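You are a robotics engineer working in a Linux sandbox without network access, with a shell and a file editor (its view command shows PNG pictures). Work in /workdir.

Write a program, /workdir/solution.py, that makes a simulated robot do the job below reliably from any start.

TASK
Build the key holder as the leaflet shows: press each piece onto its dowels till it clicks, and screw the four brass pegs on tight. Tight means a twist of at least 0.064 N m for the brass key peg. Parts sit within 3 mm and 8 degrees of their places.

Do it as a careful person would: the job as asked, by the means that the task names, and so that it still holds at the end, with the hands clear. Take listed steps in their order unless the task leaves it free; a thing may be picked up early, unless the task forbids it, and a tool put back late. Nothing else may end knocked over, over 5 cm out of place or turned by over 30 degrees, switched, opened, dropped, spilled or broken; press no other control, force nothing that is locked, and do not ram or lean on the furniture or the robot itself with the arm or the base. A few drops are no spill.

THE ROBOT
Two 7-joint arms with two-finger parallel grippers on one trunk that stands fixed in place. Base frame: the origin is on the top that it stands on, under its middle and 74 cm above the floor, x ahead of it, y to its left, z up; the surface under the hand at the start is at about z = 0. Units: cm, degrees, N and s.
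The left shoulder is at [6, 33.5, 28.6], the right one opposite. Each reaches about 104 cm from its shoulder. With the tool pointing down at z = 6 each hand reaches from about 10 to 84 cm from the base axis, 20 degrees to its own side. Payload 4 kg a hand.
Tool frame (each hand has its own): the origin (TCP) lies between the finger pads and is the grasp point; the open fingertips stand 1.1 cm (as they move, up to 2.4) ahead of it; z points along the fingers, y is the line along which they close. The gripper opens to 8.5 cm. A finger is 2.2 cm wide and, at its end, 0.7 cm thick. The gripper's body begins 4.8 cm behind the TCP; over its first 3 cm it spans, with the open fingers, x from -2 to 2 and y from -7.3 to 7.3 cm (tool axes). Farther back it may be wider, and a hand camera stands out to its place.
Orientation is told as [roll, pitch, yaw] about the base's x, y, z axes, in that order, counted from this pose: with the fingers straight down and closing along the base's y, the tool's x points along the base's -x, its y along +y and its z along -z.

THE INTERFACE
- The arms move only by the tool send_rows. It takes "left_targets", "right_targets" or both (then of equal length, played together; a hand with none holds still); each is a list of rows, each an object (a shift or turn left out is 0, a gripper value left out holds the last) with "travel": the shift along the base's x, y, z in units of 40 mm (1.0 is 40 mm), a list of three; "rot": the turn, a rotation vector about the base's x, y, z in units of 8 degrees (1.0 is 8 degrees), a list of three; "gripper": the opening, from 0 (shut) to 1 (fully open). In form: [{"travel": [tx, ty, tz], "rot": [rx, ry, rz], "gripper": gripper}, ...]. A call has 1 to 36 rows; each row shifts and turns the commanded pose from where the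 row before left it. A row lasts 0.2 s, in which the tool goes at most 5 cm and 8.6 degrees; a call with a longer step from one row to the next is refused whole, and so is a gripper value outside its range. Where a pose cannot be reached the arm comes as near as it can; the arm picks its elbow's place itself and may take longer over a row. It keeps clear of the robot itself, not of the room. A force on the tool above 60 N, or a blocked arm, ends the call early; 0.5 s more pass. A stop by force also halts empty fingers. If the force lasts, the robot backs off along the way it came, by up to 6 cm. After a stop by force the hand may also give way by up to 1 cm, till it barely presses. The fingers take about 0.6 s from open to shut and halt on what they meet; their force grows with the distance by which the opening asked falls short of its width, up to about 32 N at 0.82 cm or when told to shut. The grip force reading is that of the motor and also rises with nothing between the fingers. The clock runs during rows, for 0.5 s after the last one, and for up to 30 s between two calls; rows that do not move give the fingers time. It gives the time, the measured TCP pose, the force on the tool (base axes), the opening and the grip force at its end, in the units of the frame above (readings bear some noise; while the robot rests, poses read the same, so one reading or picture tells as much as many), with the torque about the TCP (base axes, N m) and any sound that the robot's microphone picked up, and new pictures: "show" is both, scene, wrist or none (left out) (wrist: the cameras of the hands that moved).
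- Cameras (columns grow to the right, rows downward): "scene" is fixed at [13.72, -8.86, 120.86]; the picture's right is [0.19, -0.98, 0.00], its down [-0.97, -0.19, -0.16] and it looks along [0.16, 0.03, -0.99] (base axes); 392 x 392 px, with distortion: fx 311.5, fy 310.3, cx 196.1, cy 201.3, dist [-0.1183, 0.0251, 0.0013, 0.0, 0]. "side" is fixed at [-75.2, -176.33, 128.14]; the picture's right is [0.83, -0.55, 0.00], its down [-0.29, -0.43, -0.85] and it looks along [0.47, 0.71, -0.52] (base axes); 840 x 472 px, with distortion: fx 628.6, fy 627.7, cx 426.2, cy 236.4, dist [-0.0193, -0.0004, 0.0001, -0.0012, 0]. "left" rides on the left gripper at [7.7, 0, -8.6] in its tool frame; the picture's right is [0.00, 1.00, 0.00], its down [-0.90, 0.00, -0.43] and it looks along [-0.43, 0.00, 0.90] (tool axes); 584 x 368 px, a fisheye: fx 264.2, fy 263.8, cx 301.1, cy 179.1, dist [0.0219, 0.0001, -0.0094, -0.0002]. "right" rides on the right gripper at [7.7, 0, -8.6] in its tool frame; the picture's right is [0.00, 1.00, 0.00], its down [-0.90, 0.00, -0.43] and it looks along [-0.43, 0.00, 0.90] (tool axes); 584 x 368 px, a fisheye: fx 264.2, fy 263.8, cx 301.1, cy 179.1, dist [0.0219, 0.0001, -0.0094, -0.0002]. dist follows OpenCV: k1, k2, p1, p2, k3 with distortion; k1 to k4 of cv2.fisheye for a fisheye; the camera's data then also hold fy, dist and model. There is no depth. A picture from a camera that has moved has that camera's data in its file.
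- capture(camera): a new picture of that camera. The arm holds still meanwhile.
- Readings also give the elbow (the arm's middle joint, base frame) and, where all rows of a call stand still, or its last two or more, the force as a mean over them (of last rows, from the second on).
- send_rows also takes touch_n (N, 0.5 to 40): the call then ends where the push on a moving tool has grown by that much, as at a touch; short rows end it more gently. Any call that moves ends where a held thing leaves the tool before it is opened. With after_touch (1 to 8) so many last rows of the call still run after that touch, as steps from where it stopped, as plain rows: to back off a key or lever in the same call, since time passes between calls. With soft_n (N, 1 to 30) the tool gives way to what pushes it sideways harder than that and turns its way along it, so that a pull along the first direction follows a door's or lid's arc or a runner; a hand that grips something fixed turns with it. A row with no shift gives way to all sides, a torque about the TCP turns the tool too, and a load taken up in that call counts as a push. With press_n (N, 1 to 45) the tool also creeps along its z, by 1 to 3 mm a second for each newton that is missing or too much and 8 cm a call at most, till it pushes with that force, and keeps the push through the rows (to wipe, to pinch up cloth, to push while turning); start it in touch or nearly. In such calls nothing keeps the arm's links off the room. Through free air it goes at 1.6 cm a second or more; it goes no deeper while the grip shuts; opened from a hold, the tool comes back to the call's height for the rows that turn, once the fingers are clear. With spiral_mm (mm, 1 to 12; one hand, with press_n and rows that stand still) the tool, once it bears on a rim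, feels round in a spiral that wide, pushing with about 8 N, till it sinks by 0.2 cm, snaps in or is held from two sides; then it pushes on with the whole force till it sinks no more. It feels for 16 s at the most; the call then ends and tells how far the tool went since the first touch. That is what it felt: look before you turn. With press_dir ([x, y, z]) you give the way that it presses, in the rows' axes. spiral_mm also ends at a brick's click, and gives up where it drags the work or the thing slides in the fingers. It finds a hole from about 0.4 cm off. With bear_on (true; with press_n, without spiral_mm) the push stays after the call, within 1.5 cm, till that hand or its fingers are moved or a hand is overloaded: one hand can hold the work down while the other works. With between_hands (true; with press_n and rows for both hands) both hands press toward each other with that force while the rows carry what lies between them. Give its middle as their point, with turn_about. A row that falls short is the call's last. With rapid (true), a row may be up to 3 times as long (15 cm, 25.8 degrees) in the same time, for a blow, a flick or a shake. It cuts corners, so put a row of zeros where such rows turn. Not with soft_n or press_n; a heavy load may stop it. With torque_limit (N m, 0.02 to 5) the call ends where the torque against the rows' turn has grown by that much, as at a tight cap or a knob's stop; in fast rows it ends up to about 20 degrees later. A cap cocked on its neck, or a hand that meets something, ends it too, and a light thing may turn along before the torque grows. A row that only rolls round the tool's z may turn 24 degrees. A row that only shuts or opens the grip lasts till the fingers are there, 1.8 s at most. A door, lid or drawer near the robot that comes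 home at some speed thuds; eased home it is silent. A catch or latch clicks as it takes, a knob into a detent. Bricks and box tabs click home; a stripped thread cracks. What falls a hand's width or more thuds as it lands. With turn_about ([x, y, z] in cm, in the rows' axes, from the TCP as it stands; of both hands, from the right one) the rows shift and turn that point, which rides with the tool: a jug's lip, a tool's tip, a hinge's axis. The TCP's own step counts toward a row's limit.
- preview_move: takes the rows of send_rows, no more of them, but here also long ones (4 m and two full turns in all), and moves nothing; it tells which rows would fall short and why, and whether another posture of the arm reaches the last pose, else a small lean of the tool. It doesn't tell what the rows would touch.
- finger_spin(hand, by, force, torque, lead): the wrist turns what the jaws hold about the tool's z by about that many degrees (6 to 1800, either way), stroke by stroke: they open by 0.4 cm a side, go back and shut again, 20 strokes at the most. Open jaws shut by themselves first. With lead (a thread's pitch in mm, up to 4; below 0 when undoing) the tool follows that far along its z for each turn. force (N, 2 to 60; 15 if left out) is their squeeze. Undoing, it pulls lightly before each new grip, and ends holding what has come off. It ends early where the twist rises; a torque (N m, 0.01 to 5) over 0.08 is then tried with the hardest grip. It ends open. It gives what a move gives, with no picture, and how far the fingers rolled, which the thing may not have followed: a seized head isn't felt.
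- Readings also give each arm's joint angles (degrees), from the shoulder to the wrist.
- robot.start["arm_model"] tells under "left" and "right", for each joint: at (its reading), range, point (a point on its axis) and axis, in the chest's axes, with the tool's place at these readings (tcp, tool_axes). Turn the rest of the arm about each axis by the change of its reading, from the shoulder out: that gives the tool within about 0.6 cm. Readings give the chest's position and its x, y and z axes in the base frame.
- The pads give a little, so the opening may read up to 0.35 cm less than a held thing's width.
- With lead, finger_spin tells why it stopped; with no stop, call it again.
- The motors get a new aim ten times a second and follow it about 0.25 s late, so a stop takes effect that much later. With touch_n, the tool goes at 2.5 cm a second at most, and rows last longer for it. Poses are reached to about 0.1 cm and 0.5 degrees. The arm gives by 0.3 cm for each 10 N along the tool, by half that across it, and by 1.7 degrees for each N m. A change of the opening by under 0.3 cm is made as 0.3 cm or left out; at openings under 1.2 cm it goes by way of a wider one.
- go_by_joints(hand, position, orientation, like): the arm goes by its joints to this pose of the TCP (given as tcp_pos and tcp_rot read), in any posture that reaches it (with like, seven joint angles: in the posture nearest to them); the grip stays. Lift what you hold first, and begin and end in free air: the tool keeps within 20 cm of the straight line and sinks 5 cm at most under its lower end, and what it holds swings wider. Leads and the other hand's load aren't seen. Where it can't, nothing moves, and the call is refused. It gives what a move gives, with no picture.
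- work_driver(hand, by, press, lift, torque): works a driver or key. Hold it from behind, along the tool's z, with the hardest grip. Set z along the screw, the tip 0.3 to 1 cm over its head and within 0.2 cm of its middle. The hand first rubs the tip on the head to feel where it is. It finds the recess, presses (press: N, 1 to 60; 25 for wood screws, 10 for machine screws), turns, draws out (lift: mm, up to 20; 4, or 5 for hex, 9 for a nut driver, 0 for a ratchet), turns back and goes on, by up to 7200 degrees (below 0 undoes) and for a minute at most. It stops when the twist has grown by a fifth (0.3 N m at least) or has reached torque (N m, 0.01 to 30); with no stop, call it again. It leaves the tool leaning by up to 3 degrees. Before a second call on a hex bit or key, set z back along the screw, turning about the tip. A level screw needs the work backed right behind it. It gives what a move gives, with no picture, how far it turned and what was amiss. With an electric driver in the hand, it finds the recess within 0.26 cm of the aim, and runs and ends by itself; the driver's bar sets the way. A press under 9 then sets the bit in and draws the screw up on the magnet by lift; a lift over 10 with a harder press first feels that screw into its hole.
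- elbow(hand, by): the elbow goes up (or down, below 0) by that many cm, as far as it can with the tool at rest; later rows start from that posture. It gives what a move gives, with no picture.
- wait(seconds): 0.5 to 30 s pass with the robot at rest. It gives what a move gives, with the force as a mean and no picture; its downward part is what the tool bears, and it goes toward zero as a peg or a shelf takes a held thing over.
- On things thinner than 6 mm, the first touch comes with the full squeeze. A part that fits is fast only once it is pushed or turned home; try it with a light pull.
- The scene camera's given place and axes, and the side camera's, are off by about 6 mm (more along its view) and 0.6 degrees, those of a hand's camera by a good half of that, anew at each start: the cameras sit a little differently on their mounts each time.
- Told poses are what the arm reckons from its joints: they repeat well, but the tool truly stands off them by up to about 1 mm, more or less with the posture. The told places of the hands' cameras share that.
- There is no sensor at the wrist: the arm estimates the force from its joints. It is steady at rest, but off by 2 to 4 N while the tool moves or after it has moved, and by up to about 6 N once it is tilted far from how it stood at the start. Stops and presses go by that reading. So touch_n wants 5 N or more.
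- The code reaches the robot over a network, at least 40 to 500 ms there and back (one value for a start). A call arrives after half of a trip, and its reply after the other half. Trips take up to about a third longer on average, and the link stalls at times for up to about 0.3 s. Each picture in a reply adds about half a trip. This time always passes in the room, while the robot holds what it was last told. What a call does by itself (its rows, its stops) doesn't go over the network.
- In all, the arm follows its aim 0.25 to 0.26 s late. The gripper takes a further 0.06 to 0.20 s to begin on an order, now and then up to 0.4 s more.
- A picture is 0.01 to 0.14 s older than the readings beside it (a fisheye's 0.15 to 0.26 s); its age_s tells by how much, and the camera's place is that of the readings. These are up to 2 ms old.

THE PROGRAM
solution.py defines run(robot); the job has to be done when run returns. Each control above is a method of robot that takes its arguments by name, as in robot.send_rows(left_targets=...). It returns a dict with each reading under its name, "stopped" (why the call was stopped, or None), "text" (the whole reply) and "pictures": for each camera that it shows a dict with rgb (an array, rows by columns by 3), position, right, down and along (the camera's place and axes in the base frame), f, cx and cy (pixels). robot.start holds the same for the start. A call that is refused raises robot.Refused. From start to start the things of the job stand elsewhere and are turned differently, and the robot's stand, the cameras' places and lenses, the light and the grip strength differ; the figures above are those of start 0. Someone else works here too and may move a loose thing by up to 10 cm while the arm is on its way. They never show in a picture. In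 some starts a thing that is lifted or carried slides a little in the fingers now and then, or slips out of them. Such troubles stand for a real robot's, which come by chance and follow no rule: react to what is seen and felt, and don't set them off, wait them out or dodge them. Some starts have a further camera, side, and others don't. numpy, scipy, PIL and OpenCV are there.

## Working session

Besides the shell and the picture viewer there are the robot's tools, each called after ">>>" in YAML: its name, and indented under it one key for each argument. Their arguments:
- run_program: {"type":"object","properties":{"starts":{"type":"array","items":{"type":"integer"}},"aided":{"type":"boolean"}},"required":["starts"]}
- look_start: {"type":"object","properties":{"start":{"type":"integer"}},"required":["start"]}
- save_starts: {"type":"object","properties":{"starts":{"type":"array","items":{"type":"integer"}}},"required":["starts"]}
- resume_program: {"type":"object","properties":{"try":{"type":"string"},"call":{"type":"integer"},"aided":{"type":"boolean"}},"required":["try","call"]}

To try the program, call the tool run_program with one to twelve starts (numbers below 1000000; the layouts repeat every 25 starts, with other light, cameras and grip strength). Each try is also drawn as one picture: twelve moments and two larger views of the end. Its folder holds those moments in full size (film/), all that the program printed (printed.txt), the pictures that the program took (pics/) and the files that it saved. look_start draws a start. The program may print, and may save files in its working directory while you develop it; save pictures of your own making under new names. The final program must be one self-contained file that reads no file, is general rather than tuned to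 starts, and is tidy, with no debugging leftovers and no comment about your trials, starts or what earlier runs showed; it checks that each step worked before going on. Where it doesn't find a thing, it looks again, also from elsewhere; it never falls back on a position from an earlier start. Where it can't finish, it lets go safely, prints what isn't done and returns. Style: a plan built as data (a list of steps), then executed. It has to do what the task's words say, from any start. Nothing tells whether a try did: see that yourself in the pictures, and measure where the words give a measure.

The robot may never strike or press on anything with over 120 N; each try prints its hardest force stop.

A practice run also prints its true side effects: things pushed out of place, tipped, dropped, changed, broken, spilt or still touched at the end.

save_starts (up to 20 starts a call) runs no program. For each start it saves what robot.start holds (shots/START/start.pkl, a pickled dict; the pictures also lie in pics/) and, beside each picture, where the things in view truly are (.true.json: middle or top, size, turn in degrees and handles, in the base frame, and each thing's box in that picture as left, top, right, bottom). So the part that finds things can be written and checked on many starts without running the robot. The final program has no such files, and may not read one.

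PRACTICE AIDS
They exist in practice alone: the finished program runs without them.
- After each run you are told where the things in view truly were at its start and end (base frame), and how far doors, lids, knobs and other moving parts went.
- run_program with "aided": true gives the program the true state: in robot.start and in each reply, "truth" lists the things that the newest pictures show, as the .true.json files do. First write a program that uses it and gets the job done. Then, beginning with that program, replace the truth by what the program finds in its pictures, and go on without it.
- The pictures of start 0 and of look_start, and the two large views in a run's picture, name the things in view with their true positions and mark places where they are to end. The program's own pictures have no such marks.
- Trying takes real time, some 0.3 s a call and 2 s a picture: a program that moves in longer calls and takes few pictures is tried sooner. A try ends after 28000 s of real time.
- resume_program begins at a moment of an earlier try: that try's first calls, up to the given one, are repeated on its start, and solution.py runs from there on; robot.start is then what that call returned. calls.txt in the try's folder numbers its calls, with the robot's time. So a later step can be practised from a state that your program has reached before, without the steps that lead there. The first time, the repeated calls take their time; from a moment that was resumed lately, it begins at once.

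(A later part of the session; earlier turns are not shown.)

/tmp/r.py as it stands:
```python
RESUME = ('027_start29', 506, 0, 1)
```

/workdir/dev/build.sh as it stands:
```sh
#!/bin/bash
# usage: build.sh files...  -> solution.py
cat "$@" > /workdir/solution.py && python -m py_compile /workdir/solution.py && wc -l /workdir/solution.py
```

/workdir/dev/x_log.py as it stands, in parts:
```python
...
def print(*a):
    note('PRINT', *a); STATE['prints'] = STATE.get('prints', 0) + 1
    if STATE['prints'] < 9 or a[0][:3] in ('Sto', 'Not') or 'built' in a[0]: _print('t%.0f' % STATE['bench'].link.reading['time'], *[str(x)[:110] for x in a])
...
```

```bash
cd /workdir && cat src/e_room.py src/ee_parts.py
```

```text
# ---------------------------------------------------------------------------------------------
# Finding the big things by their colours. A colour is a tint of View.tints and its tolerance.
# ---------------------------------------------------------------------------------------------

GREY = ((0, 0, 0), (0.45, 0.07, 0.07))
WOOD = ((0.2, 0.19, 0.36), (0.45, 0.08, 0.14))
PAPER = ((0.6, 0.04, 0.05), (0.4, 0.1, 0.12))

LEAFLET_SIZE, LEAFLET_LEAN, LEAFLET_DEPTH = (42.0, 29.7), 64.0, 20.0


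def likeness(tints, colour):
    return 1 / (1 + (((tints - colour[0]) / colour[1]) ** 2).sum(axis=-1) ** 3)


def along_outline(outline, margin, count):
    """Points spread along a convex outline, this far outside of it."""
    sides = np.roll(outline, -1, axis=0) - outline
    shares = (np.arange(count) + 0.5) / count
    return np.concatenate([corner + shares[:, None] * side + margin * unit(side[::-1] * (1, -1))
                           for corner, side in zip(outline, sides)])


def raised(points, z=0.0):
    return np.c_[points, np.full(len(points), z)]


def match_colour(views, colour, inside, outside, frame, places, steps):
    """The pose at which the inside points have the colour and the others have not, and how clearly.

    places are the x, y and turn in the frame to begin with, and steps their spacing.
    """
    maps = [np.dstack([view.free * likeness(view.tints, colour), view.free]).astype(np.float32) for view in views]
    points = np.r_[inside, outside]
    weights = np.r_[np.full(len(inside), 1 / len(inside)), np.full(len(outside), -1 / len(outside))]

    def scores(batch):
        flat = (points[:, 0] + 1j * points[:, 1]) * np.exp(1j * np.radians(batch[:, 2:])) + batch[:, :1] + 1j * batch[:, 1:2]
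        world = apply(frame, np.dstack([flat.real, flat.imag, np.broadcast_to(points[:, 2], flat.shape)]))
        seen = sum(sample(image, view.project(world)) for view, image in zip(views, maps))
        return (seen[..., 0] + 0.003) / (seen[..., 1] + 0.01) @ weights

    steps = np.array(steps, float)
    for keep in (12, 6, 3, 1, 1):
        values = np.concatenate([scores(batch) for batch in np.array_split(places, len(places) // 2000 + 1)])
        best = places[np.argsort(-values)[:keep]]
        steps /= 2
        places = (best[:, None] + grid(*[[-2, -1, 0, 1, 2] if step else [0] for step in steps]) * steps).reshape(-1, 3)
    x, y, angle = best[0]
    return frame @ shift(x, y) @ turn(z=angle), values.max()


def find_board(views, near=None):
    inside = raised(np.r_[along_outline(BOARD.outline, -0.7, 6), along_outline(BOARD.outline, -2.5, 4)], BOARD_TOP)
    outside = raised(np.r_[along_outline(BOARD.outline, 0.7, 6), along_outline(BOARD.outline, 2.5, 4)], BOARD_TOP)
    if near is None:
        return match_colour(views, WOOD, inside, outside, np.eye(4), grid(range(6, 70, 4), range(-48, 49, 4), range(0, 360, 15)), (4, 4, 15))
    return match_colour(views, WOOD, inside, outside, near, grid(range(-4, 5, 2), range(-4, 5, 2), range(-8, 9, 4)), (2, 2, 4))


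def find_leaflet(views, board):
    """The pose of the middle of the leaflet's lower edge; it stands facing the board."""
    face = rectangle(*LEAFLET_SIZE, 0, LEAFLET_SIZE[1] / 2)
    inside, outside = (apply(turn(x=LEAFLET_LEAN), raised(np.r_[along_outline(face, 0.6 * side, 8), along_outline(face, 1.8 * side, 5)]))
                       for side in (-1, 1))
    return match_colour(views, PAPER, inside, outside, board, grid(range(-45, 46, 3), range(21, 52, 2), range(-24, 25, 6)), (3, 2, 6))


def find_table(views, board):
    """The lower and upper corner of the table top in the board's frame."""
    xs, ys = np.arange(-90, 90.1, 1.0), np.arange(-60, 75.1, 1.0)
    world = apply(board, raised(grid(xs, ys)))
    votes = []
    for view in views:
        pixels = view.project(world)
        tints = sample(view.tints, pixels.reshape(len(xs), len(ys), 2))
        coloured = np.linalg.norm(tints[..., 1:], axis=2) > 0.25
        votes.append(view.shows(pixels).reshape(coloured.shape) * (likeness(tints, GREY) - coloured))
    votes = np.sign(np.round(np.sum(votes, axis=0)))

    def end(places, profile, side):
        """Where something else is seen, but not far beyond where the table is."""
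        beyond = side * places > 20
        surely, perhaps = (np.cumsum(profile[beyond][::side] + bias).argmax() for bias in (-0.01, 0.01))
        return places[beyond][::side][min(perhaps, surely + 8)]

    low, high = np.array([-50, -20]), np.array([50, 40])
    for _ in range(2):
        across = votes[:, (ys > low[1]) & (ys < high[1])].mean(axis=1)
        along = votes[(xs > low[0]) & (xs < high[0])].mean(axis=0)
        low, high = (np.array([end(xs, across, side), end(ys, along, side)]) for side in (-1, 1))
    return low, high


# ---------------------------------------------------------------------------------------------
# Finding the parts
# ---------------------------------------------------------------------------------------------

SURE = 0.45
WIDE = (3.5, 2.5, 2.0, 1.5, 1.0, 0.8)
FAINT = (MORTAR, SIEVE)             # their colour is nearly the table's
WARM = np.array([-0.1, 0.06, 0.1])  # how the board's light tints what lies on it


@dataclass(eq=False)
class Part:
    kind: Kind
    pose: np.ndarray
    score: float = 1.0
    step: Step = None               # where it has been fitted
    fallen: bool = False            # whether it may be any way up
    stuck: bool = False             # whether it was let go because it did not come off the board

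    @property
    def corners(self):
        return apply(self.pose, self.kind.solid.corners)

    @property
    def place(self):
        """Its pose without its tilt."""
        return shift(*self.pose[:3, 3]) @ turn(z=heading(self.pose[:3, 0]))

    @property
    def upright(self):
        return self.settled.pose[2, 2] > 0.9

    @property
    def settled(self):
        """The part as it would rest on the table, on the side that is most nearly down."""
        axis = np.abs(self.pose[2, :3]).argmax()
        pose = levelled(self.pose, np.eye(3)[axis] * np.sign(self.pose[2, axis]))
        return Part(self.kind, shift(z=-apply(pose, self.kind.solid.corners)[:, 2].min()) @ pose)

    @property
    def askew(self):
        """Whether it lies on something or leans against it."""
        miss = difference(self.pose, self.settled.pose)
        return abs(miss[2]) > 0.4 or np.linalg.norm(miss[3:]) > 5

    def overlaps(self, other):
        return any(b.kind.solid.contains(apply(inverse(b.pose) @ a.pose, 0.7 * a.kind.solid.skin)).any()
                   for a, b in ((self, other), (other, self)))


def surest(parts):
    return max(parts, key=lambda part: part.score)


def colour_of(kind, slack=1.0, fallen=False):
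    tints = np.array([kind.tint, kind.bare or kind.tint, kind.tint + WARM] if fallen else [kind.tint])
    spread = 0.07 + 0.25 * math.hypot(*kind.tint[1:])
    return (tints.min(axis=0) + tints.max(axis=0)) / 2, slack * (1.3 if fallen else 1) * np.array([0.65, spread, spread]) + np.ptp(tints, axis=0) / 2


def grown(mask, pixels):
    return cv2.dilate(mask.astype(np.uint8), cv2.getStructuringElement(cv2.MORPH_ELLIPSE, (2 * pixels + 1,) * 2)) > 0


def stands_out(tints):
    return (np.linalg.norm(tints[..., 1:], axis=-1) > 0.11) | (tints[..., 0] < -0.7)


def rate(view, kind, fit, mask, fallen=False):
    """The part that a match shows, and how sure that is: by its edges, by its colour, and by that colour's end at its outline."""
    inside, colour = view.silhouette(kind.solid, fit.pose), colour_of(kind, fallen=fallen)
    if not (inside & view.free).any():
        return Part(kind, fit.pose, 0.0, fallen=fallen)
    margin, tint = math.ceil(0.4 * view.scale(fit.pose[:3, 3])), view.tints[inside & view.free].mean(axis=0)
    around = view.tints[grown(inside, 2 * margin + 1) & ~grown(inside, margin + 1) & (view.free if fallen else mask)]
    runs_on = (stands_out(around) * likeness(around, (tint, (0.4, 0.08, 0.08)) if fallen else colour)).sum() / (len(around) + 30)
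    whole = min(1.0, fit.seen / (0.7 if kind in LONG else 0.8))
    return Part(kind, fit.pose, fit.support * whole * likeness(tint, colour) * (1 - runs_on), fallen=fallen)


def polished(view, kind, pose, slack, axes=np.eye(3), windows=WIDE):
    """The match of a part near this pose. The ends of a long bar count for little in that, so they are sought as well."""
    bodies = [(kind.solid, np.eye(4))]
    fit = refine(view, bodies, pose, slack, axes, windows=windows)
    return refine(view, bodies, lengthwise(view, kind.solid, fit.pose), slack, axes, windows=WIDE) if kind in LONG else fit


def fit_part(view, kind, place, reach, mask, least=0.12):
    """The best match of a loose part within reach of a place, in any way that it can rest.

    A bar is taken to lie about along the place's x.
    """
    scale = view.scale(place[:3, 3])
    step = min(12, 320 / (kind.solid.size.max() * scale))
    guesses = []
    for rest, period in kind.rests:
        for angle in step * np.arange(-4, 5) if kind in BARS else np.arange(0, period or 1, step):
            pose = shift(z=-place[2, 3]) @ place @ turn(z=angle) @ rest
            pixels, score = best_shift(view, [(kind.solid, pose)], math.ceil(reach * scale))
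            guesses.append((score, shifted_in_picture(view, pose, pixels)))
    guesses.sort(key=lambda guess: -guess[0])
    fits = [polished(view, kind, pose, (0.4, 0.4, 0, 0, 0, 6)) for score, pose in guesses[:8] if score > max(least, 0.7 * guesses[0][0])]
    return surest([Part(kind, place, 0.0), *(rate(view, kind, fit, mask) for fit in fits)])


def attitudes(kind, yaw):
    """Turns that bring a part into any attitude, in groups of like ones. The longest bars stay about level and near this yaw."""
    if kind in LONG:
        return [[turn(z=yaw + by) @ turn(y=pitch) @ turn(x=roll) for by, pitch in grid(range(-39, 40, 3), range(-12, 13, 4))]
                for roll in range(0, 180, 30)]
    period = 0 if kind.round else kind.period
    groups = [(tilt, np.arange(0, period or 1, 45 if tilt % 180 else 360)) for tilt in (0, 15, 32, 60, 120, 148, 165, 180)]
    groups += [(90, [roll]) for roll in np.arange(0, period or 1, 22.5)]
    return [[turn(z=yaw + by) @ turn(y=tilt) @ turn(z=roll) for roll in rolls for by in range(0, 360 if tilt % 180 else period or 1, 12)]
            for tilt, rolls in groups]


def unrest(kind, pose, ground):
    """By how much a part in this pose sinks into the table or the ground's hulls, or lacks support on some side."""
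    points = apply(pose, kind.surface)
    heights = np.min([points[:, 2], *(hull.gaps(points) for hull in ground)], axis=0)
    sides = (points - pose[:3, 3])[:, :2] @ unit(np.r_[pose[:2, :3].T, -pose[:2, :3].T]).T > -0.3
    return max(-heights.min(), np.where(sides, heights[:, None], math.inf).min(axis=0).max())


def landed(view, kind, pose, ground, slack):
    """The pose moved along the line of sight, by about the slack, so that the part comes to rest."""
    ray = view.eye - pose[:3, 3]
    ground = [hull for hull, gap in zip(ground, gaps(apply(pose, kind.surface), ground, 2 * slack)) if gap < 2 * slack]
    poses = [(share, shift(*share * slack * ray / ray[2]) @ pose) for share in np.linspace(-2, 3, 31)]
    return min(poses, key=lambda entry: entry[0] ** 2 + (unrest(kind, entry[1], ground) / 0.15) ** 2)[1]


def rough_matches(view, kind, near, reach):
    """Poses within reach of this one, in attitudes of all sorts, that roughly match a part's edges and colour."""
    scale, middle = 5.0, np.r_[near[:2, 3], min(near[2, 3], 2.5)]
    small, pixels = view.from_above(middle, scale, reach + kind.solid.size.max() / 2 + 3), math.ceil(reach * scale)
    coloured = view.free * likeness(cv2.GaussianBlur(view.tints, (0, 0), 0.4 * view.scale(middle)), colour_of(kind, 1.25, True))
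    weights = cv2.getRectSubPix(sample(0.2 + coloured.astype(np.float32), small.source), (2 * pixels + 1,) * 2, small.project(middle))
    leaders, others = [], []
    for group in attitudes(kind, heading(near[:3, 0])):
        guesses = []
        for attitude in group:
            moved, score = best_shift(small, [(kind.solid, shift(*middle) @ attitude)], pixels, weights)
            guesses.append((score, shift(*middle + (*moved * (1, -1) / scale, 0)) @ attitude))
        guesses.sort(key=lambda guess: -guess[0])
        leaders, others = leaders + guesses[:2], others + guesses[2:]
    return small, [pose for _, pose in leaders + sorted(others, key=lambda guess: -guess[0])[:12]]


def fit_fallen(view, kind, near, reach, mask, ground):
    """The best match of a part within reach of a pose, where it may be any way up and lie on the ground's hulls."""
    small, guesses = rough_matches(view, kind, near, reach)
    merits = {}

    def weigh(pose, slack):
        part = rate(view, kind, polished(view, kind, pose, slack), mask, True)
        square = np.abs(part.pose[2, :3]).max() > 0.99
        merits[part] = part.score + 0.07 * square - 0.35 * np.clip(unrest(kind, part.pose, ground) - 0.2, 0, 2)

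    def pursue(pose, depth):
        pose = landed(view, kind, pose, ground, depth)
        rough = refine(small, [(kind.solid, np.eye(4))], pose, (0.6, 0.6, 0.8, 12, 12, 8), windows=(2.0, 1.5, 1.5, 1.0))
        weigh(rough.pose, (0.3, 0.3, 0.6, 6, 6, 4))

    def leaders():
        return sorted(merits, key=merits.get)[-2:]

    for guess, depth in product(guesses, (0.1, 1.5) if kind in BARS else (1.5,)):
        pursue(guess, depth)
    for part, roll in product(leaders(), range(-60, 61, 20) if kind in BARS else ()):
        pursue(part.pose @ turn(x=roll), 1.0)
    score = surest(leaders()).score
    for part in leaders():
        for pose in (part.pose, shift(z=part.pose[2, 3] - part.settled.pose[2, 3]) @ part.settled.pose):
            weigh(landed(view, kind, pose, ground, 0.6), (0.2, 0.2, 0, 0, 0, 4))
    return replace(leaders()[-1], score=score)


def detect(view, kind, mask):
    """The loose parts of this kind that the picture may show within the mask."""
    smooth = cv2.GaussianBlur(view.tints, (0, 0), 1.5)
    coloured = mask & view.free & (likeness(smooth, colour_of(kind, 1.25)) > 0.5)
    if kind in FAINT:
        rough = cv2.cornerMinEigenVal(np.ascontiguousarray(smooth[..., 0]), 21) > 1e-3
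        plain = ~grown(np.linalg.norm(smooth[..., 1:], axis=2) > 0.2, 10)
        cells = np.round(view.on_level(view.pixels[coloured & rough & plain], 1.5)[:, :2] / 4) * 4
        parts = [fit_part(view, kind, shift(*cell), 2.5, mask, 0.22) for cell, count in zip(*np.unique(cells, axis=0, return_counts=True))
                 if count > 1.2 * view.scale(np.r_[cell, 0]) ** 2]
        return [part for part in parts if part.score > SURE + 0.1]
    found = []
    coloured &= stands_out(smooth)
    for _ in range(3 if kind is PEG else 1):
        new = [part for patch in patches(coloured) for part in [fit_patch(view, kind, patch, mask)] if part and part.score > SURE]
        found += new
        for part in new:
            coloured &= ~grown(view.silhouette(kind.solid, part.pose), 3)
    return found


def missing(kind, parts):
    """How many parts of this kind the kit holds besides these."""
    return sum(step.kind is kind for step in PLAN) - sum(part.kind is kind for part in parts)


def choose(sightings, known=()):
    """The surest sightings that together with the known parts make up no more than the kit."""
    chosen = list(known)
    for part in sorted(sightings, key=lambda part: -part.score - 0.008 * part.kind.solid.size.max()):
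        if missing(part.kind, chosen) and not any(part.overlaps(other) for other in chosen):
            chosen.append(part)
    return chosen


def patches(mask):
    mask = cv2.morphologyEx(mask.astype(np.uint8), cv2.MORPH_OPEN, np.ones((3, 3)))
    count, labels, stats, _ = cv2.connectedComponentsWithStats(cv2.morphologyEx(mask, cv2.MORPH_CLOSE, np.ones((7, 7))))
    return [np.argwhere(labels == label)[:, ::-1].astype(float) for label in range(1, count) if stats[label, 4] > 25]


def fit_patch(view, kind, pixels, mask):
    """The best match of a part with a patch of its colour."""
    points = view.on_level(pixels, min(kind.height, 3) * 0.7)[:, :2]
    (x, y), sides, angle = cv2.minAreaRect(points.astype(np.float32))
    size = kind.solid.size.max()
    area = len(pixels) / view.scale(np.array([x, y, 0])) ** 2
    if not 0.45 * size < max(sides) < 1.6 * size + 6 or area < 0.2 * size * kind.solid.size.min():
        return None
    place = shift(x, y) @ turn(z=angle if sides[0] > sides[1] else angle + 90)
    return fit_part(view, kind, place, np.clip(1.2 + abs(max(sides) - size) / 2, 0, 4), mask)


def refit(view, part, axes):
    """The best match of a held part that may have slid or tipped between the fingers."""
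    fits = []
    for tilt in (0, -6, 6, -14, 14):
        pose = nudged(part.pose, np.array([0, 0, 0, 0, tilt, 0]), axes)
        pixels, _ = best_shift(view, [(part.kind.solid, pose)], math.ceil(view.scale(pose[:3, 3])))
        fits.append(polished(view, part.kind, shifted_in_picture(view, pose, pixels), (0.5, 0.2, 0.5, 1, 6, 2), axes, (4, *WIDE)))
    return max(fits, key=lambda fit: fit.support * fit.seen)
```

```bash
cd /workdir && dev/build.sh src/[a-y]*.py && rm -rf src_v25 && cp -r src src_v25 && cp solution.py dev/final_v25.py && python -c "import solution" && diff dev/final_v24.py solution.py
```

```text
2389 /workdir/solution.py
398a399,403
> def passing_property(method):
>     """A property with a bulky value, which is kept only for the few objects that were asked last."""
>     return property(lru_cache(maxsize=3)(method))
> 
> 
448c453
<     @cached_property
---
>     @passing_property
485c490
<     @cached_property
---
>     @passing_property
491c496
<     @cached_property
---
>     @passing_property
503c508
<     @cached_property
---
>     @passing_property
```

>>> run_program:
  starts: [3038,3039,3040,3041,3042,3043,3044,3045,3046,3047]

```text
start 3038: the program ran to its end; ended at 1676 s after 752 calls; force stops 0; side effects: none; picture: runs/054_start3038/film.png
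truly, at the start (base frame, cm): miniature ledge middle [22.6, 59.9, 0.7], turned 159.0 degrees; miniature roof middle [30.5, -14.0, 2.0], turned -14.0 degrees; miniature shelf middle [19.0, 34.7, 0.7], turned -87.0 degrees; miniature stove middle [45.2, 53.5, 1.1], turned -153.0 degrees; miniature pot middle [45.5, 20.0, 1.0], turned -26.0 degrees; miniature mortar middle [29.3, 48.8, 1.1], turned -113.0 degrees; miniature pestle middle [42.1, 39.6, 0.9], turned -6.0 degrees; miniature door middle [32.9, 37.8, 0.8], turned -109.0 degrees; miniature window middle [51.2, -21.2, 0.8], turned -145.0 degrees; miniature water jar middle [31.8, -34.7, 1.0], turned 117.0 degrees; miniature cheese middle [45.8, -27.3, 0.9], turned -6.0 degrees; miniature sieve middle [38.5, -27.5, 0.8], turned 78.0 degrees; brass key peg middle [12.6, -21.6, 1.0], turned -24.0 degrees; brass key peg middle [27.8, -24.5, 1.0], turned 72.0 degrees; brass key peg middle [18.6, -32.5, 1.0], turned -111.0 degrees; brass key peg middle [4.3, -14.3, 1.0], turned 118.0 degrees
truly, at the end (base frame, cm): miniature ledge middle [20.5, 6.0, 2.8], turned 90.0 degrees; miniature roof middle [37.3, 5.9, 3.2], turned 90.0 degrees; miniature shelf middle [29.7, 13.1, 2.5], turned 91.0 degrees; miniature stove middle [23.2, 13.7, 2.3], turned -90.0 degrees; miniature pot middle [26.5, 13.7, 2.2], turned -91.0 degrees; miniature mortar middle [23.5, 5.7, 2.3], turned -90.0 degrees; miniature pestle middle [28.7, 5.7, 2.1], turned -90.0 degrees; miniature door middle [25.4, -2.5, 2.0], turned -90.0 degrees; miniature window middle [34.0, -2.5, 2.0], turned -91.0 degrees; miniature water jar middle [32.4, 10.7, 2.2], turned -88.0 degrees; miniature cheese middle [31.8, 15.7, 2.1], turned -13.0 degrees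; miniature sieve middle [34.3, 4.5, 2.0], turned 89.0 degrees; brass key peg middle [16.3, 9.0, 2.9], turned -82.0 degrees; brass key peg middle [16.3, 3.0, 2.9], turned -97.0 degrees; brass key peg middle [16.2, -3.0, 2.9], turned -119.0 degrees; brass key peg middle [16.3, 15.0, 2.9], turned -123.0 degrees
Looking from elsewhere: the left hand finds no free way.
The key holder is built.

start 3039: the program ran to its end; ended at 1588 s after 725 calls; force stops 0; side effects: none; picture: runs/054_start3039/film.png
truly, at the start (base frame, cm): miniature ledge middle [38.9, 20.8, 1.6], turned 12.0 degrees; miniature roof middle [35.5, -19.0, 2.0], turned -14.0 degrees; miniature shelf middle [18.8, 36.2, 0.7], turned 148.0 degrees; miniature stove middle [49.3, 37.9, 1.1], turned -109.0 degrees; miniature pot middle [25.1, 47.0, 1.0], turned -8.0 degrees; miniature mortar middle [40.5, 29.4, 1.1], turned -114.0 degrees; miniature pestle middle [12.4, 18.5, 0.9], turned 114.0 degrees; miniature door middle [59.6, 37.1, 0.8], turned -28.0 degrees; miniature window middle [40.9, -41.5, 0.8], turned 94.0 degrees; miniature water jar middle [25.0, -41.4, 1.0], turned 48.0 degrees; miniature cheese middle [49.6, -34.5, 0.9], turned 177.0 degrees; miniature sieve middle [34.0, -44.6, 0.8], turned 14.0 degrees; brass key peg middle [53.1, -28.7, 1.0], turned -156.0 degrees; brass key peg middle [45.8, -28.9, 1.0], turned 168.0 degrees; brass key peg middle [40.5, -31.1, 1.0], turned 179.0 degrees; brass key peg middle [22.2, -30.6, 1.0], turned -4.0 degrees
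truly, at the end (base frame, cm): miniature ledge middle [25.5, 1.0, 2.8], turned 90.0 degrees; miniature roof middle [42.3, 0.9, 3.2], turned 90.0 degrees; miniature shelf middle [34.8, 8.2, 2.5], turned 90.0 degrees; miniature stove middle [28.3, 8.8, 2.3], turned -90.0 degrees; miniature pot middle [31.6, 8.8, 2.2], turned -90.0 degrees; miniature mortar middle [28.5, 0.8, 2.3], turned -90.0 degrees; miniature pestle middle [33.7, 0.8, 2.1], turned 90.0 degrees; miniature door middle [30.5, -7.4, 2.0], turned -90.0 degrees; miniature window middle [39.1, -7.5, 2.0], turned 90.0 degrees; miniature water jar middle [37.5, 5.7, 2.2], turned -91.0 degrees; miniature cheese middle [36.9, 10.7, 2.1], turned -176.0 degrees; miniature sieve middle [39.3, -0.5, 2.0], turned 91.0 degrees; brass key peg middle [21.3, -8.0, 2.9], turned -116.0 degrees; brass key peg middle [21.3, -2.0, 2.9], turned -117.0 degrees; brass key peg middle [21.3, 4.0, 2.9], turned -101.0 degrees; brass key peg middle [21.4, 10.0, 2.9], turned -138.0 degrees
Looking from elsewhere: the left hand finds no free way.
The key holder is built.

start 3040: the program ran to its end; ended at 2102 s after 867 calls; force stops 0; side effects: none; picture: runs/054_start3040/film.png
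truly, at the start (base frame, cm): miniature ledge middle [34.9, 20.4, 1.6], turned 0.0 degrees; miniature roof middle [35.5, -19.0, 2.0], turned -14.0 degrees; miniature shelf middle [19.4, 36.5, 0.7], turned 96.0 degrees; miniature stove middle [57.0, 34.4, 1.1], turned -1.0 degrees; miniature pot middle [54.9, 42.1, 1.0], turned -167.0 degrees; miniature mortar middle [34.2, 38.2, 1.1], turned -81.0 degrees; miniature pestle middle [29.0, 45.0, 0.9], turned 7.0 degrees; miniature door middle [36.5, 29.6, 0.8], turned -78.0 degrees; miniature window middle [15.9, -49.7, 0.8], turned 140.0 degrees; miniature water jar middle [44.1, -53.1, 1.0], turned 94.0 degrees; miniature cheese middle [18.7, -24.7, 0.9], turned -168.0 degrees; miniature sieve middle [48.9, -42.7, 0.8], turned -85.0 degrees; brass key peg middle [16.8, -37.3, 1.0], turned 80.0 degrees; brass key peg middle [30.9, -38.1, 1.0], turned 34.0 degrees; brass key peg middle [40.2, -34.3, 1.0], turned 88.0 degrees; brass key peg middle [38.0, -43.0, 1.0], turned 15.0 degrees
truly, at the end (base frame, cm): miniature ledge middle [25.5, 1.0, 2.8], turned -90.0 degrees; miniature roof middle [42.3, 1.0, 3.2], turned 90.0 degrees; miniature shelf middle [34.7, 8.2, 2.5], turned -90.0 degrees; miniature stove middle [28.2, 8.8, 2.3], turned -90.0 degrees; miniature pot middle [31.5, 8.8, 2.2], turned -88.0 degrees; miniature mortar middle [28.5, 0.8, 2.3], turned -90.0 degrees; miniature pestle middle [33.7, 0.8, 2.1], turned -90.0 degrees; miniature door middle [30.5, -7.4, 2.0], turned -90.0 degrees; miniature window middle [39.1, -7.4, 2.0], turned -90.0 degrees; miniature water jar middle [37.4, 5.8, 2.2], turned -91.0 degrees; miniature cheese middle [36.8, 10.8, 2.1], turned -110.0 degrees; miniature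 sieve middle [39.3, -0.4, 2.0], turned -2.0 degrees; brass key peg middle [21.3, 10.0, 2.9], turned -97.0 degrees; brass key peg middle [21.3, -2.0, 2.9], turned 27.0 degrees; brass key peg middle [21.3, 4.0, 2.9], turned -103.0 degrees; brass key peg middle [21.3, -8.0, 2.9], turned -94.0 degrees
Trying again, as the brass peg slipped out of the fingers.
Trying again, as the mortar does not sit in the fingers as it was taken.
Trying again, as the ledge slipped out of the fingers.
Trying again, as the shelf does not sit in the fingers as it was taken.
The shelf is not where it was.
The key holder is built.

start 3041: the program ran to its end; ended at 2273 s after 1032 calls; force stops 0; side effects: none; picture: runs/054_start3041/film.png
truly, at the start (base frame, cm): miniature ledge middle [29.1, 14.3, 1.6], turned 8.0 degrees; miniature roof middle [35.5, -24.0, 2.0], turned -14.0 degrees; miniature shelf middle [51.8, 26.9, 0.7], turned 105.0 degrees; miniature stove middle [37.8, 39.7, 1.1], turned 20.0 degrees; miniature pot middle [28.6, 27.1, 1.0], turned -163.0 degrees; miniature mortar middle [27.1, 45.4, 1.1], turned -32.0 degrees; miniature pestle middle [25.7, 36.3, 0.9], turned 65.0 degrees; miniature door middle [37.3, 49.6, 0.8], turned -116.0 degrees; miniature window middle [32.9, -57.5, 0.8], turned -173.0 degrees; miniature water jar middle [56.6, -44.4, 1.0], turned -125.0 degrees; miniature cheese middle [27.1, -39.1, 0.9], turned 0.0 degrees; miniature sieve middle [62.6, -34.6, 0.8], turned 44.0 degrees; brass key peg middle [16.5, -52.6, 1.0], turned -157.0 degrees; brass key peg middle [21.7, -41.6, 1.0], turned -55.0 degrees; brass key peg middle [41.9, -38.6, 1.0], turned 180.0 degrees; brass key peg middle [36.3, -48.8, 1.0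], turned -87.0 degrees
truly, at the end (base frame, cm): miniature ledge middle [25.5, -4.0, 2.8], turned 90.0 degrees; miniature roof middle [42.3, -4.0, 3.2], turned -90.0 degrees; miniature shelf middle [34.7, 3.2, 2.5], turned -91.0 degrees; miniature stove middle [28.2, 3.8, 2.3], turned -90.0 degrees; miniature pot middle [31.5, 3.8, 2.2], turned -91.0 degrees; miniature mortar middle [28.5, -4.2, 2.3], turned -90.0 degrees; miniature pestle middle [33.7, -4.2, 2.1], turned 90.0 degrees; miniature door middle [30.5, -12.4, 2.0], turned -90.0 degrees; miniature window middle [39.1, -12.4, 2.0], turned -90.0 degrees; miniature water jar middle [37.4, 0.8, 2.2], turned -90.0 degrees; miniature cheese middle [36.8, 5.8, 2.1], turned 15.0 degrees; miniature sieve middle [39.3, -5.4, 2.0], turned 177.0 degrees; brass key peg middle [21.3, -13.0, 2.9], turned -74.0 degrees; brass key peg middle [21.3, 5.0, 2.9], turned -102.0 degrees; brass key peg middle [21.3, -1.0, 2.9], turned -132.0 degrees; brass key peg middle [21.3, -7.0, 2.9], turned -87.0 degrees
Looking from elsewhere: the left hand finds no free way.
Trying again, as the window does not sit in the fingers as it was taken.
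Trying again, as the window does not find its dowels.
Trying again, as the brass peg slipped out of the fingers.
Trying again, as the roof slipped out of the fingers.
The roof is not where it was.
Trying again, as the shelf slipped out of the fingers.
The key holder is built.

start 3042: the program ran to its end; ended at 1935 s after 743 calls; force stops 0; side effects: none; picture: runs/054_start3042/film.png
truly, at the start (base frame, cm): miniature ledge middle [39.5, 21.5, 1.6], turned -15.0 degrees; miniature roof middle [35.5, -19.0, 2.0], turned -14.0 degrees; miniature shelf middle [38.3, 32.7, 0.7], turned -96.0 degrees; miniature stove middle [29.7, 44.5, 1.1], turned 6.0 degrees; miniature pot middle [20.6, 30.2, 1.0], turned -5.0 degrees; miniature mortar middle [20.8, 49.9, 1.1], turned -179.0 degrees; miniature pestle middle [40.6, 46.6, 0.9], turned 168.0 degrees; miniature door middle [28.3, 32.4, 0.8], turned -169.0 degrees; miniature window middle [49.1, -37.1, 0.8], turned 40.0 degrees; miniature water jar middle [42.6, -39.8, 1.0], turned -169.0 degrees; miniature cheese middle [23.7, -45.8, 0.9], turned -109.0 degrees; miniature sieve middle [12.9, -46.5, 0.8], turned 155.0 degrees; brass key peg middle [37.5, -33.9, 1.0], turned 178.0 degrees; brass key peg middle [13.1, -22.4, 1.0], turned -59.0 degrees; brass key peg middle [64.5, -28.9, 1.0], turned 72.0 degrees; brass key peg middle [28.5, -32.9, 1.0], turned 89.0 degrees
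truly, at the end (base frame, cm): miniature ledge middle [25.5, 1.0, 2.8], turned -90.0 degrees; miniature roof middle [42.3, 0.9, 3.2], turned 90.0 degrees; miniature shelf middle [34.8, 8.1, 2.5], turned 90.0 degrees; miniature stove middle [28.3, 8.8, 2.3], turned -90.0 degrees; miniature pot middle [31.6, 8.8, 2.2], turned -91.0 degrees; miniature mortar middle [28.5, 0.8, 2.3], turned -90.0 degrees; miniature pestle middle [33.7, 0.7, 2.1], turned 90.0 degrees; miniature door middle [30.5, -7.4, 2.0], turned -90.0 degrees; miniature window middle [39.1, -7.5, 2.0], turned 90.0 degrees; miniature water jar middle [37.5, 5.7, 2.2], turned -90.0 degrees; miniature cheese middle [36.9, 10.7, 2.1], turned -84.0 degrees; miniature sieve middle [39.3, -0.5, 2.0], turned -91.0 degrees; brass key peg middle [21.3, -2.0, 2.9], turned -132.0 degrees; brass key peg middle [21.4, 10.0, 2.9], turned -101.0 degrees; brass key peg middle [21.3, -8.0, 2.9], turned -133.0 degrees; brass key peg middle [21.4, 4.0, 2.9], turned -121.0 degrees
The key holder is built.

start 3043: the program ran to its end; ended at 1805 s after 673 calls; force stops 0; side effects: none; picture: runs/054_start3043/film.png
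truly, at the start (base frame, cm): miniature ledge middle [35.7, 21.7, 1.6], turned 2.0 degrees; miniature roof middle [35.5, -19.0, 2.0], turned -14.0 degrees; miniature shelf middle [32.3, 32.0, 0.7], turned 76.0 degrees; miniature stove middle [57.9, 44.0, 1.1], turned 145.0 degrees; miniature pot middle [49.4, 32.6, 1.0], turned -17.0 degrees; miniature mortar middle [18.6, 21.9, 1.1], turned 13.0 degrees; miniature pestle middle [39.4, 39.3, 0.9], turned 174.0 degrees; miniature door middle [29.7, 48.2, 0.8], turned 116.0 degrees; miniature window middle [36.5, -39.4, 0.8], turned 20.0 degrees; miniature water jar middle [19.3, -30.5, 1.0], turned 33.0 degrees; miniature cheese middle [28.7, -33.8, 0.9], turned 46.0 degrees; miniature sieve middle [46.7, -32.0, 0.8], turned -161.0 degrees; brass key peg middle [53.5, -30.1, 1.0], turned -52.0 degrees; brass key peg middle [27.4, -46.0, 1.0], turned -20.0 degrees; brass key peg middle [56.1, -41.3, 1.0], turned 146.0 degrees; brass key peg middle [41.3, -47.6, 1.0], turned 77.0 degrees
truly, at the end (base frame, cm): miniature ledge middle [25.4, 1.0, 2.8], turned 90.0 degrees; miniature roof middle [42.2, 1.0, 3.2], turned 90.0 degrees; miniature shelf middle [34.6, 8.2, 2.5], turned -89.0 degrees; miniature stove middle [28.1, 8.8, 2.3], turned -89.0 degrees; miniature pot middle [31.4, 8.8, 2.2], turned -91.0 degrees; miniature mortar middle [28.4, 0.8, 2.3], turned -89.0 degrees; miniature pestle middle [33.6, 0.8, 2.1], turned 91.0 degrees; miniature door middle [30.4, -7.4, 2.0], turned 90.0 degrees; miniature window middle [39.0, -7.4, 2.0], turned 90.0 degrees; miniature water jar middle [37.3, 5.8, 2.2], turned -89.0 degrees; miniature cheese middle [36.7, 10.8, 2.1], turned 54.0 degrees; miniature sieve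 middle [39.2, -0.4, 2.0], turned 179.0 degrees; brass key peg middle [21.2, 10.0, 2.9], turned -104.0 degrees; brass key peg middle [21.2, 4.0, 2.9], turned -96.0 degrees; brass key peg middle [21.2, -8.0, 2.9], turned -133.0 degrees; brass key peg middle [21.2, -2.0, 2.9], turned -134.0 degrees
The key holder is built.

start 3044: the program ran to its end; ended at 1540 s after 693 calls; force stops 0; side effects: none; picture: runs/054_start3044/film.png
truly, at the start (base frame, cm): miniature ledge middle [29.5, 21.9, 1.6], turned -7.0 degrees; miniature roof middle [35.5, -19.0, 2.0], turned -14.0 degrees; miniature shelf middle [22.1, 32.9, 0.7], turned 115.0 degrees; miniature stove middle [36.0, 45.7, 1.1], turned -103.0 degrees; miniature pot middle [29.4, 30.4, 1.0], turned -56.0 degrees; miniature mortar middle [54.9, 53.0, 1.1], turned 1.0 degrees; miniature pestle middle [48.7, 28.8, 0.9], turned -54.0 degrees; miniature door middle [26.6, 53.1, 0.8], turned 115.0 degrees; miniature window middle [32.5, -47.3, 0.8], turned -105.0 degrees; miniature water jar middle [39.5, -44.7, 1.0], turned -46.0 degrees; miniature cheese middle [18.6, -33.8, 0.9], turned -76.0 degrees; miniature sieve middle [51.9, -30.1, 0.8], turned -83.0 degrees; brass key peg middle [29.0, -53.0, 1.0], turned -176.0 degrees; brass key peg middle [41.5, -30.4, 1.0], turned 177.0 degrees; brass key peg middle [30.2, -37.1, 1.0], turned -85.0 degrees; brass key peg middle [28.9, -30.1, 1.0], turned -41.0 degrees
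truly, at the end (base frame, cm): miniature ledge middle [25.4, 0.9, 2.8], turned -90.0 degrees; miniature roof middle [42.2, 0.9, 3.2], turned 90.0 degrees; miniature shelf middle [34.7, 8.1, 2.5], turned -89.0 degrees; miniature stove middle [28.2, 8.7, 2.3], turned -90.0 degrees; miniature pot middle [31.5, 8.7, 2.3], turned -89.0 degrees; miniature mortar middle [28.4, 0.7, 2.3], turned -91.0 degrees; miniature pestle middle [33.6, 0.7, 2.1], turned -90.0 degrees; miniature door middle [30.4, -7.5, 2.0], turned 90.0 degrees; miniature window middle [39.0, -7.5, 2.0], turned 91.0 degrees; miniature water jar middle [37.4, 5.7, 2.2], turned -89.0 degrees; miniature cheese middle [36.8, 10.7, 2.1], turned -83.0 degrees; miniature sieve middle [39.2, -0.5, 2.0], turned -90.0 degrees; brass key peg middle [21.2, -8.1, 2.9], turned -117.0 degrees; brass key peg middle [21.3, 3.9, 2.9], turned -117.0 degrees; brass key peg middle [21.2, -2.1, 2.9], turned -133.0 degrees; brass key peg middle [21.3, 9.9, 2.9], turned -97.0 degrees
The key holder is built.

start 3045: the program ran to its end; ended at 1615 s after 728 calls; force stops 0; side effects: none; picture: runs/054_start3045/film.png
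truly, at the start (base frame, cm): miniature ledge middle [26.4, 24.1, 1.6], turned -5.0 degrees; miniature roof middle [35.5, -14.0, 2.0], turned -14.0 degrees; miniature shelf middle [51.9, 46.1, 0.7], turned 40.0 degrees; miniature stove middle [35.3, 36.6, 1.1], turned 37.0 degrees; miniature pot middle [25.2, 40.5, 1.0], turned 72.0 degrees; miniature mortar middle [25.6, 30.6, 1.1], turned -158.0 degrees; miniature pestle middle [39.3, 29.8, 0.9], turned 73.0 degrees; miniature door middle [39.0, 46.9, 0.8], turned 164.0 degrees; miniature window middle [58.7, -28.7, 0.8], turned 4.0 degrees; miniature water jar middle [45.9, -34.6, 1.0], turned 175.0 degrees; miniature cheese middle [54.8, -22.9, 0.9], turned -172.0 degrees; miniature sieve middle [24.0, -46.2, 0.8], turned 128.0 degrees; brass key peg middle [29.6, -34.4, 1.0], turned 40.0 degrees; brass key peg middle [40.0, -30.5, 1.0], turned 61.0 degrees; brass key peg middle [40.0, -25.0, 1.0], turned 17.0 degrees; brass key peg middle [34.2, -27.3, 1.0], turned 23.0 degrees
truly, at the end (base frame, cm): miniature ledge middle [25.5, 6.0, 2.8], turned -90.0 degrees; miniature roof middle [42.3, 5.9, 3.2], turned 90.0 degrees; miniature shelf middle [34.8, 13.1, 2.5], turned -90.0 degrees; miniature stove middle [28.3, 13.8, 2.3], turned -90.0 degrees; miniature pot middle [31.6, 13.8, 2.2], turned -90.0 degrees; miniature mortar middle [28.5, 5.8, 2.3], turned -90.0 degrees; miniature pestle middle [33.7, 5.7, 2.1], turned 90.0 degrees; miniature door middle [30.5, -2.4, 2.0], turned 89.0 degrees; miniature window middle [39.1, -2.5, 2.0], turned 90.0 degrees; miniature water jar middle [37.5, 10.7, 2.2], turned -90.0 degrees; miniature cheese middle [36.9, 15.7, 2.1], turned 86.0 degrees; miniature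 sieve middle [39.3, 4.5, 2.0], turned 180.0 degrees; brass key peg middle [21.3, -3.0, 2.9], turned -141.0 degrees; brass key peg middle [21.3, 3.0, 2.9], turned -120.0 degrees; brass key peg middle [21.4, 9.0, 2.9], turned -151.0 degrees; brass key peg middle [21.4, 15.0, 2.9], turned -144.0 degrees
Trying again, as the fingers did not get the window as meant.
The window is not where it was.
The key holder is built.

start 3046: the program ran to its end; ended at 1658 s after 749 calls; force stops 0; side effects: none; picture: runs/054_start3046/film.png
truly, at the start (base frame, cm): miniature ledge middle [33.8, 11.6, 1.6], turned 25.0 degrees; miniature roof middle [35.5, -29.0, 2.0], turned -14.0 degrees; miniature shelf middle [61.1, 15.5, 0.7], turned 131.0 degrees; miniature stove middle [44.6, 39.4, 1.1], turned 96.0 degrees; miniature pot middle [18.1, 18.9, 1.0], turned 174.0 degrees; miniature mortar middle [24.0, 32.0, 1.1], turned 49.0 degrees; miniature pestle middle [44.2, 25.3, 0.9], turned -2.0 degrees; miniature door middle [7.3, 14.7, 0.8], turned -45.0 degrees; miniature window middle [54.7, -41.9, 0.8], turned -16.0 degrees; miniature water jar middle [36.9, -44.2, 1.0], turned 103.0 degrees; miniature cheese middle [42.2, -42.1, 0.9], turned -98.0 degrees; miniature sieve middle [38.0, -62.3, 0.8], turned 110.0 degrees; brass key peg middle [30.2, -51.1, 1.0], turned -36.0 degrees; brass key peg middle [13.4, -39.9, 1.0], turned 13.0 degrees; brass key peg middle [22.6, -55.8, 1.0], turned -156.0 degrees; brass key peg middle [43.6, -48.1, 1.0], turned -103.0 degrees
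truly, at the end (base frame, cm): miniature ledge middle [25.5, -9.0, 2.8], turned 90.0 degrees; miniature roof middle [42.3, -9.0, 3.2], turned 90.0 degrees; miniature shelf middle [34.7, -1.8, 2.5], turned -90.0 degrees; miniature stove middle [28.2, -1.2, 2.3], turned -91.0 degrees; miniature pot middle [31.5, -1.2, 2.2], turned -90.0 degrees; miniature mortar middle [28.5, -9.2, 2.3], turned -90.0 degrees; miniature pestle middle [33.7, -9.2, 2.1], turned 90.0 degrees; miniature door middle [30.4, -17.4, 2.0], turned -90.0 degrees; miniature window middle [39.0, -17.4, 2.0], turned 90.0 degrees; miniature water jar middle [37.4, -4.2, 2.2], turned -91.0 degrees; miniature cheese middle [36.8, 0.8, 2.1], turned -78.0 degrees; miniature sieve middle [39.3, -10.4, 2.0], turned 179.0 degrees; brass key peg middle [21.3, -6.0, 2.9], turned -94.0 degrees; brass key peg middle [21.3, 0.0, 2.9], turned -97.0 degrees; brass key peg middle [21.2, -18.0, 2.9], turned 1.0 degrees; brass key peg middle [21.3, -12.0, 2.9], turned -145.0 degrees
Looking from elsewhere: the right hand finds no free way.
The roof is not where it was.
The key holder is built.

start 3047: the program ran to its end; ended at 1863 s after 766 calls; force stops 0; side effects: none; picture: runs/054_start3047/film.png
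truly, at the start (base frame, cm): miniature ledge middle [16.1, 13.5, 1.6], turned 0.0 degrees; miniature roof middle [25.5, -24.0, 2.0], turned -14.0 degrees; miniature shelf middle [21.7, 23.7, 0.7], turned -78.0 degrees; miniature stove middle [37.1, 15.2, 1.1], turned -123.0 degrees; miniature pot middle [42.9, 26.9, 1.0], turned -53.0 degrees; miniature mortar middle [39.3, 40.5, 1.1], turned -120.0 degrees; miniature pestle middle [26.9, 23.6, 0.9], turned 9.0 degrees; miniature door middle [6.8, 41.6, 0.8], turned 81.0 degrees; miniature window middle [34.5, -55.9, 0.8], turned 140.0 degrees; miniature water jar middle [46.4, -38.7, 1.0], turned -13.0 degrees; miniature cheese middle [31.9, -44.6, 0.9], turned 106.0 degrees; miniature sieve middle [31.4, -36.3, 0.8], turned 137.0 degrees; brass key peg middle [25.7, -43.3, 1.0], turned 96.0 degrees; brass key peg middle [15.3, -52.9, 1.0], turned -47.0 degrees; brass key peg middle [19.7, -42.5, 1.0], turned 165.0 degrees; brass key peg middle [24.0, -37.6, 1.0], turned -65.0 degrees
truly, at the end (base frame, cm): miniature ledge middle [15.5, -4.0, 2.8], turned -90.0 degrees; miniature roof middle [32.3, -4.0, 3.2], turned 90.0 degrees; miniature shelf middle [24.7, 3.2, 2.5], turned -89.0 degrees; miniature stove middle [18.1, 3.8, 2.3], turned -90.0 degrees; miniature pot middle [21.5, 3.8, 2.2], turned -88.0 degrees; miniature mortar middle [18.5, -4.2, 2.3], turned -90.0 degrees; miniature pestle middle [23.7, -4.2, 2.1], turned -90.0 degrees; miniature door middle [20.5, -12.4, 2.0], turned 90.0 degrees; miniature window middle [29.1, -12.4, 2.0], turned -90.0 degrees; miniature water jar middle [27.4, 0.8, 2.2], turned -90.0 degrees; miniature cheese middle [26.7, 5.8, 2.1], turned 126.0 degrees; miniature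 sieve middle [29.3, -5.4, 2.0], turned 178.0 degrees; brass key peg middle [11.3, -7.0, 2.9], turned -86.0 degrees; brass key peg middle [11.3, -13.0, 2.9], turned -116.0 degrees; brass key peg middle [11.3, -1.0, 2.9], turned 124.0 degrees; brass key peg middle [11.2, 5.0, 2.9], turned 173.0 degrees
Looking from elsewhere: the right hand finds no free way.
Trying again, as the brass peg does not sit in the fingers as it was taken.
The key holder is built.
```

```bash
cd /workdir; cat dev/resume.sh dev/x_resume.py | head -60; tail -3 runs/054_start3044/calls.txt; python - <<'E'
import re
L=[l.split() for l in open('runs/054_start3044/calls.txt')]
last=max(i for i,l in enumerate(L) if l[3]=='finger_spin')
print(' '.join('%s:%s'%(l[0],{'send_rows':'s','capture':'C','preview_move':'p'}.get(l[3],l[3]))+('(%.0f)'%(float(l[1])-float(p[1])) if l[3]=='send_rows' else '') for p,l in zip(L[last:],L[last+1:]))[:3000])
E
```

```text
#!/bin/bash
# resume.sh RUN CALL holding steps
cd /workdir; echo "RESUME = ('$1', $2, ${3:-0}, ${4:-16})" > /tmp/r.py; dev/build.sh src/[a-y]*.py dev/x_log.py /tmp/r.py dev/x_resume.py


def _resumed(robot):
    d = '/workdir/runs/' + RESUME[0]
    L = pickle.load(open(d + '/log.pkl', 'rb')); B = pickle.load(open(d + '/bench.pkl', 'rb'))
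    st = [l for l in L if l[2]['call'] <= RESUME[1] and l[2]['state']][-1][2]['state']; del L
    start = pickle.load(open('/workdir/shots/%d/start.pkl' % (int(RESUME[0].split('start')[1]) % 25), 'rb'))
    now = robot.wait(seconds=0.5); robot.start = {**start, **now}
    b = Bench(robot); b.board, b.table = B['board'], B['table']
    b.furniture = {k: Hull(c) for k, c in B['furniture'].items()}; b.walls = [Hull(c) for c in B['walls']]
    K = {s.kind.name: s.kind for s in PLAN}
    b.parts = [Part(K[n], P, 1.0, PLAN[k] if k is not None else None) for n, P, k in st['parts']]
    for h, m, bb, (_, hi, held) in zip(b.hands, B['mounts'], B['boards'], st['hands']):
        h.mount, h.board = m, bb
        if hi is not None and h.width < 8 and RESUME[2]: h.holding, h.held = b.parts[hi], held
    left = [s for s in PLAN if not any(p.step is s for p in b.parts)]
    for p in b.loose(left[0].kind): p.fallen = True
    try:
        b.link.clicks = sum(1 for p in b.parts if p.step and p.kind is not PEG)
        carry_out(b, PLAN[:PLAN.index(left[0]) + RESUME[3]]); left = b.pending()
    except (Impasse, Setback) as reason:
        print(f"Stopping, as {reason}.")
    stand_clear(b, PLAN[0]); print('Not done', len(left))
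_run = _resumed
691 1535.2 s capture
692 1535.7 s preview_move
693 1539.9 s send_rows
359:s(1) 360:C 361:p 362:s(4) 363:C 364:s(4) 365:s(3) 366:s(1) 367:s(2) 368:p 369:s(3) 370:s(2) 371:s(1) 372:C 373:s(2) 374:s(1) 375:s(1) 376:s(1) 377:s(1) 378:s(1) 379:s(1) 380:s(1) 381:s(1) 382:s(4) 383:s(1) 384:s(2) 385:s(1) 386:C 387:s(1) 388:p 389:s(3) 390:C 391:s(2) 392:s(3) 393:s(1) 394:p 395:s(3) 396:p 397:s(3) 398:s(2) 399:s(1) 400:C 401:s(1) 402:s(1) 403:s(1) 404:s(1) 405:s(1) 406:s(1) 407:s(1) 408:s(1) 409:s(1) 410:s(2) 411:s(5) 412:s(1) 413:s(1) 414:C 415:p 416:s(6) 417:p 418:s(6) 419:C 420:s(2) 421:s(3) 422:s(1) 423:s(1) 424:s(1) 425:p 426:s(3) 427:s(2) 428:s(1) 429:C 430:s(1) 431:s(1) 432:s(1) 433:s(1) 434:s(1) 435:s(1) 436:s(1) 437:s(1) 438:s(1) 439:s(2) 440:s(5) 441:s(1) 442:s(1) 443:C 444:p 445:s(4) 446:C 447:s(2) 448:s(3) 449:s(1) 450:s(1) 451:s(2) 452:p 453:s(3) 454:p 455:s(5) 456:s(1) 457:s(1) 458:C 459:s(1) 460:s(1) 461:s(1) 462:s(1) 463:s(1) 464:s(1) 465:s(3) 466:s(1) 467:s(2) 468:s(1) 469:s(2) 470:s(2) 471:s(2) 472:s(2) 473:s(1) 474:s(2) 475:s(1) 476:s(1) 477:s(1) 478:s(3) 479:s(2) 480:s(1) 481:C 482:s(1) 483:p 484:s(5) 485:C 486:s(2) 487:s(3) 488:s(2) 489:p 490:s(4) 491:s(2) 492:s(1) 493:C 494:s(2) 495:s(1) 496:s(1) 497:s(1) 498:s(1) 499:s(1) 500:s(1) 501:s(1) 502:s(1) 503:s(2) 504:s(4) 505:s(1) 506:s(1) 507:C 508:p 509:s(2) 510:C 511:s(2) 512:s(2) 513:s(1) 514:s(1) 515:p 516:s(3) 517:p 518:s(4) 519:s(2) 520:s(1) 521:C 522:s(1) 523:s(1) 524:s(1) 525:s(1) 526:s(1) 527:s(1) 528:s(1) 529:s(1) 530:s(1) 531:s(3) 532:s(1) 533:s(2) 534:s(1) 535:C 536:s(1) 537:p 538:s(3) 539:p 540:s(3) 541:C 542:s(3) 543:s(2) 544:s(1) 545:s(1) 546:s(1) 547:p 548:s(2) 549:p 550:s(4) 551:s(1) 552:s(1) 553:C 554:s(1) 555:s(1) 556:s(1) 557:s(1) 558:s(2) 559:s(1) 560:s(1) 561:s(1) 562:s(1) 563:s(3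) 564:s(1) 565:s(2) 566:s(1) 567:C 568:s(1) 569:p 570:s(6) 571:p 572:s(5) 573:C 574:s(3) 575:s(3) 576:s(1) 577:s(1) 578:p 579:s(6) 580:p 581:s(7) 582:C 583:s(1) 584:s(2) 585:s(1) 586:s(1) 587:s(1) 588:s(1) 589:p 590:s(4) 591:p 592:s(3) 593:s(3) 594:s(2) 595:s(1) 596:s(1) 597:p 598:s(2) 599:C 600:s(3) 601:s(3) 602:s(1) 603:s(1) 604:s(1) 605:p 606:s(3) 607:s(2) 608:s(1) 609:C 610:s(1) 611:s(1) 612:s(1) 613:s(1) 614:s(1) 615:s(1) 616:s(1) 617:s(1) 618:s(1) 619:s(3) 620:s(1) 621:s(2) 622:s(1) 623:C 624:s(1) 625:p 626:s(3) 627:C 628:s(2) 629:s(3) 630:s(2) 631:p 632:s(4) 633:p 634:s(5) 635:s(1) 636:s(1) 637:C 638:s(2) 639:s(1) 640:s(1) 641:s(1) 642:s(2) 643:s(1) 644:s(1) 645:s(1) 646:s(1) 647:s(2) 648:s(5) 649:s(1) 650:s(1) 651:C 652:p 653:s(5) 654:C 655:s(10) 656:s(3) 657:s(1) 658:p 659:s(3) 660:s(3) 661:s(2) 662:s(1) 663:s(2) 664:p 665:s(3) 666:C 667:s(8) 668:s(3) 669:s(1) 670:s(1) 671:p 672:s(2) 673:p 674:s(5) 675:s(1) 676:s(1) 677:C 678:s(1) 679:s(1) 680:s(1) 681:s(1) 682:s(2) 683:s(1) 684:s(1) 685:s(1) 686:s(1) 687:s(2) 688:s(4) 689:s(1) 690:s(1) 691:C 692:p 693:s(4)
```

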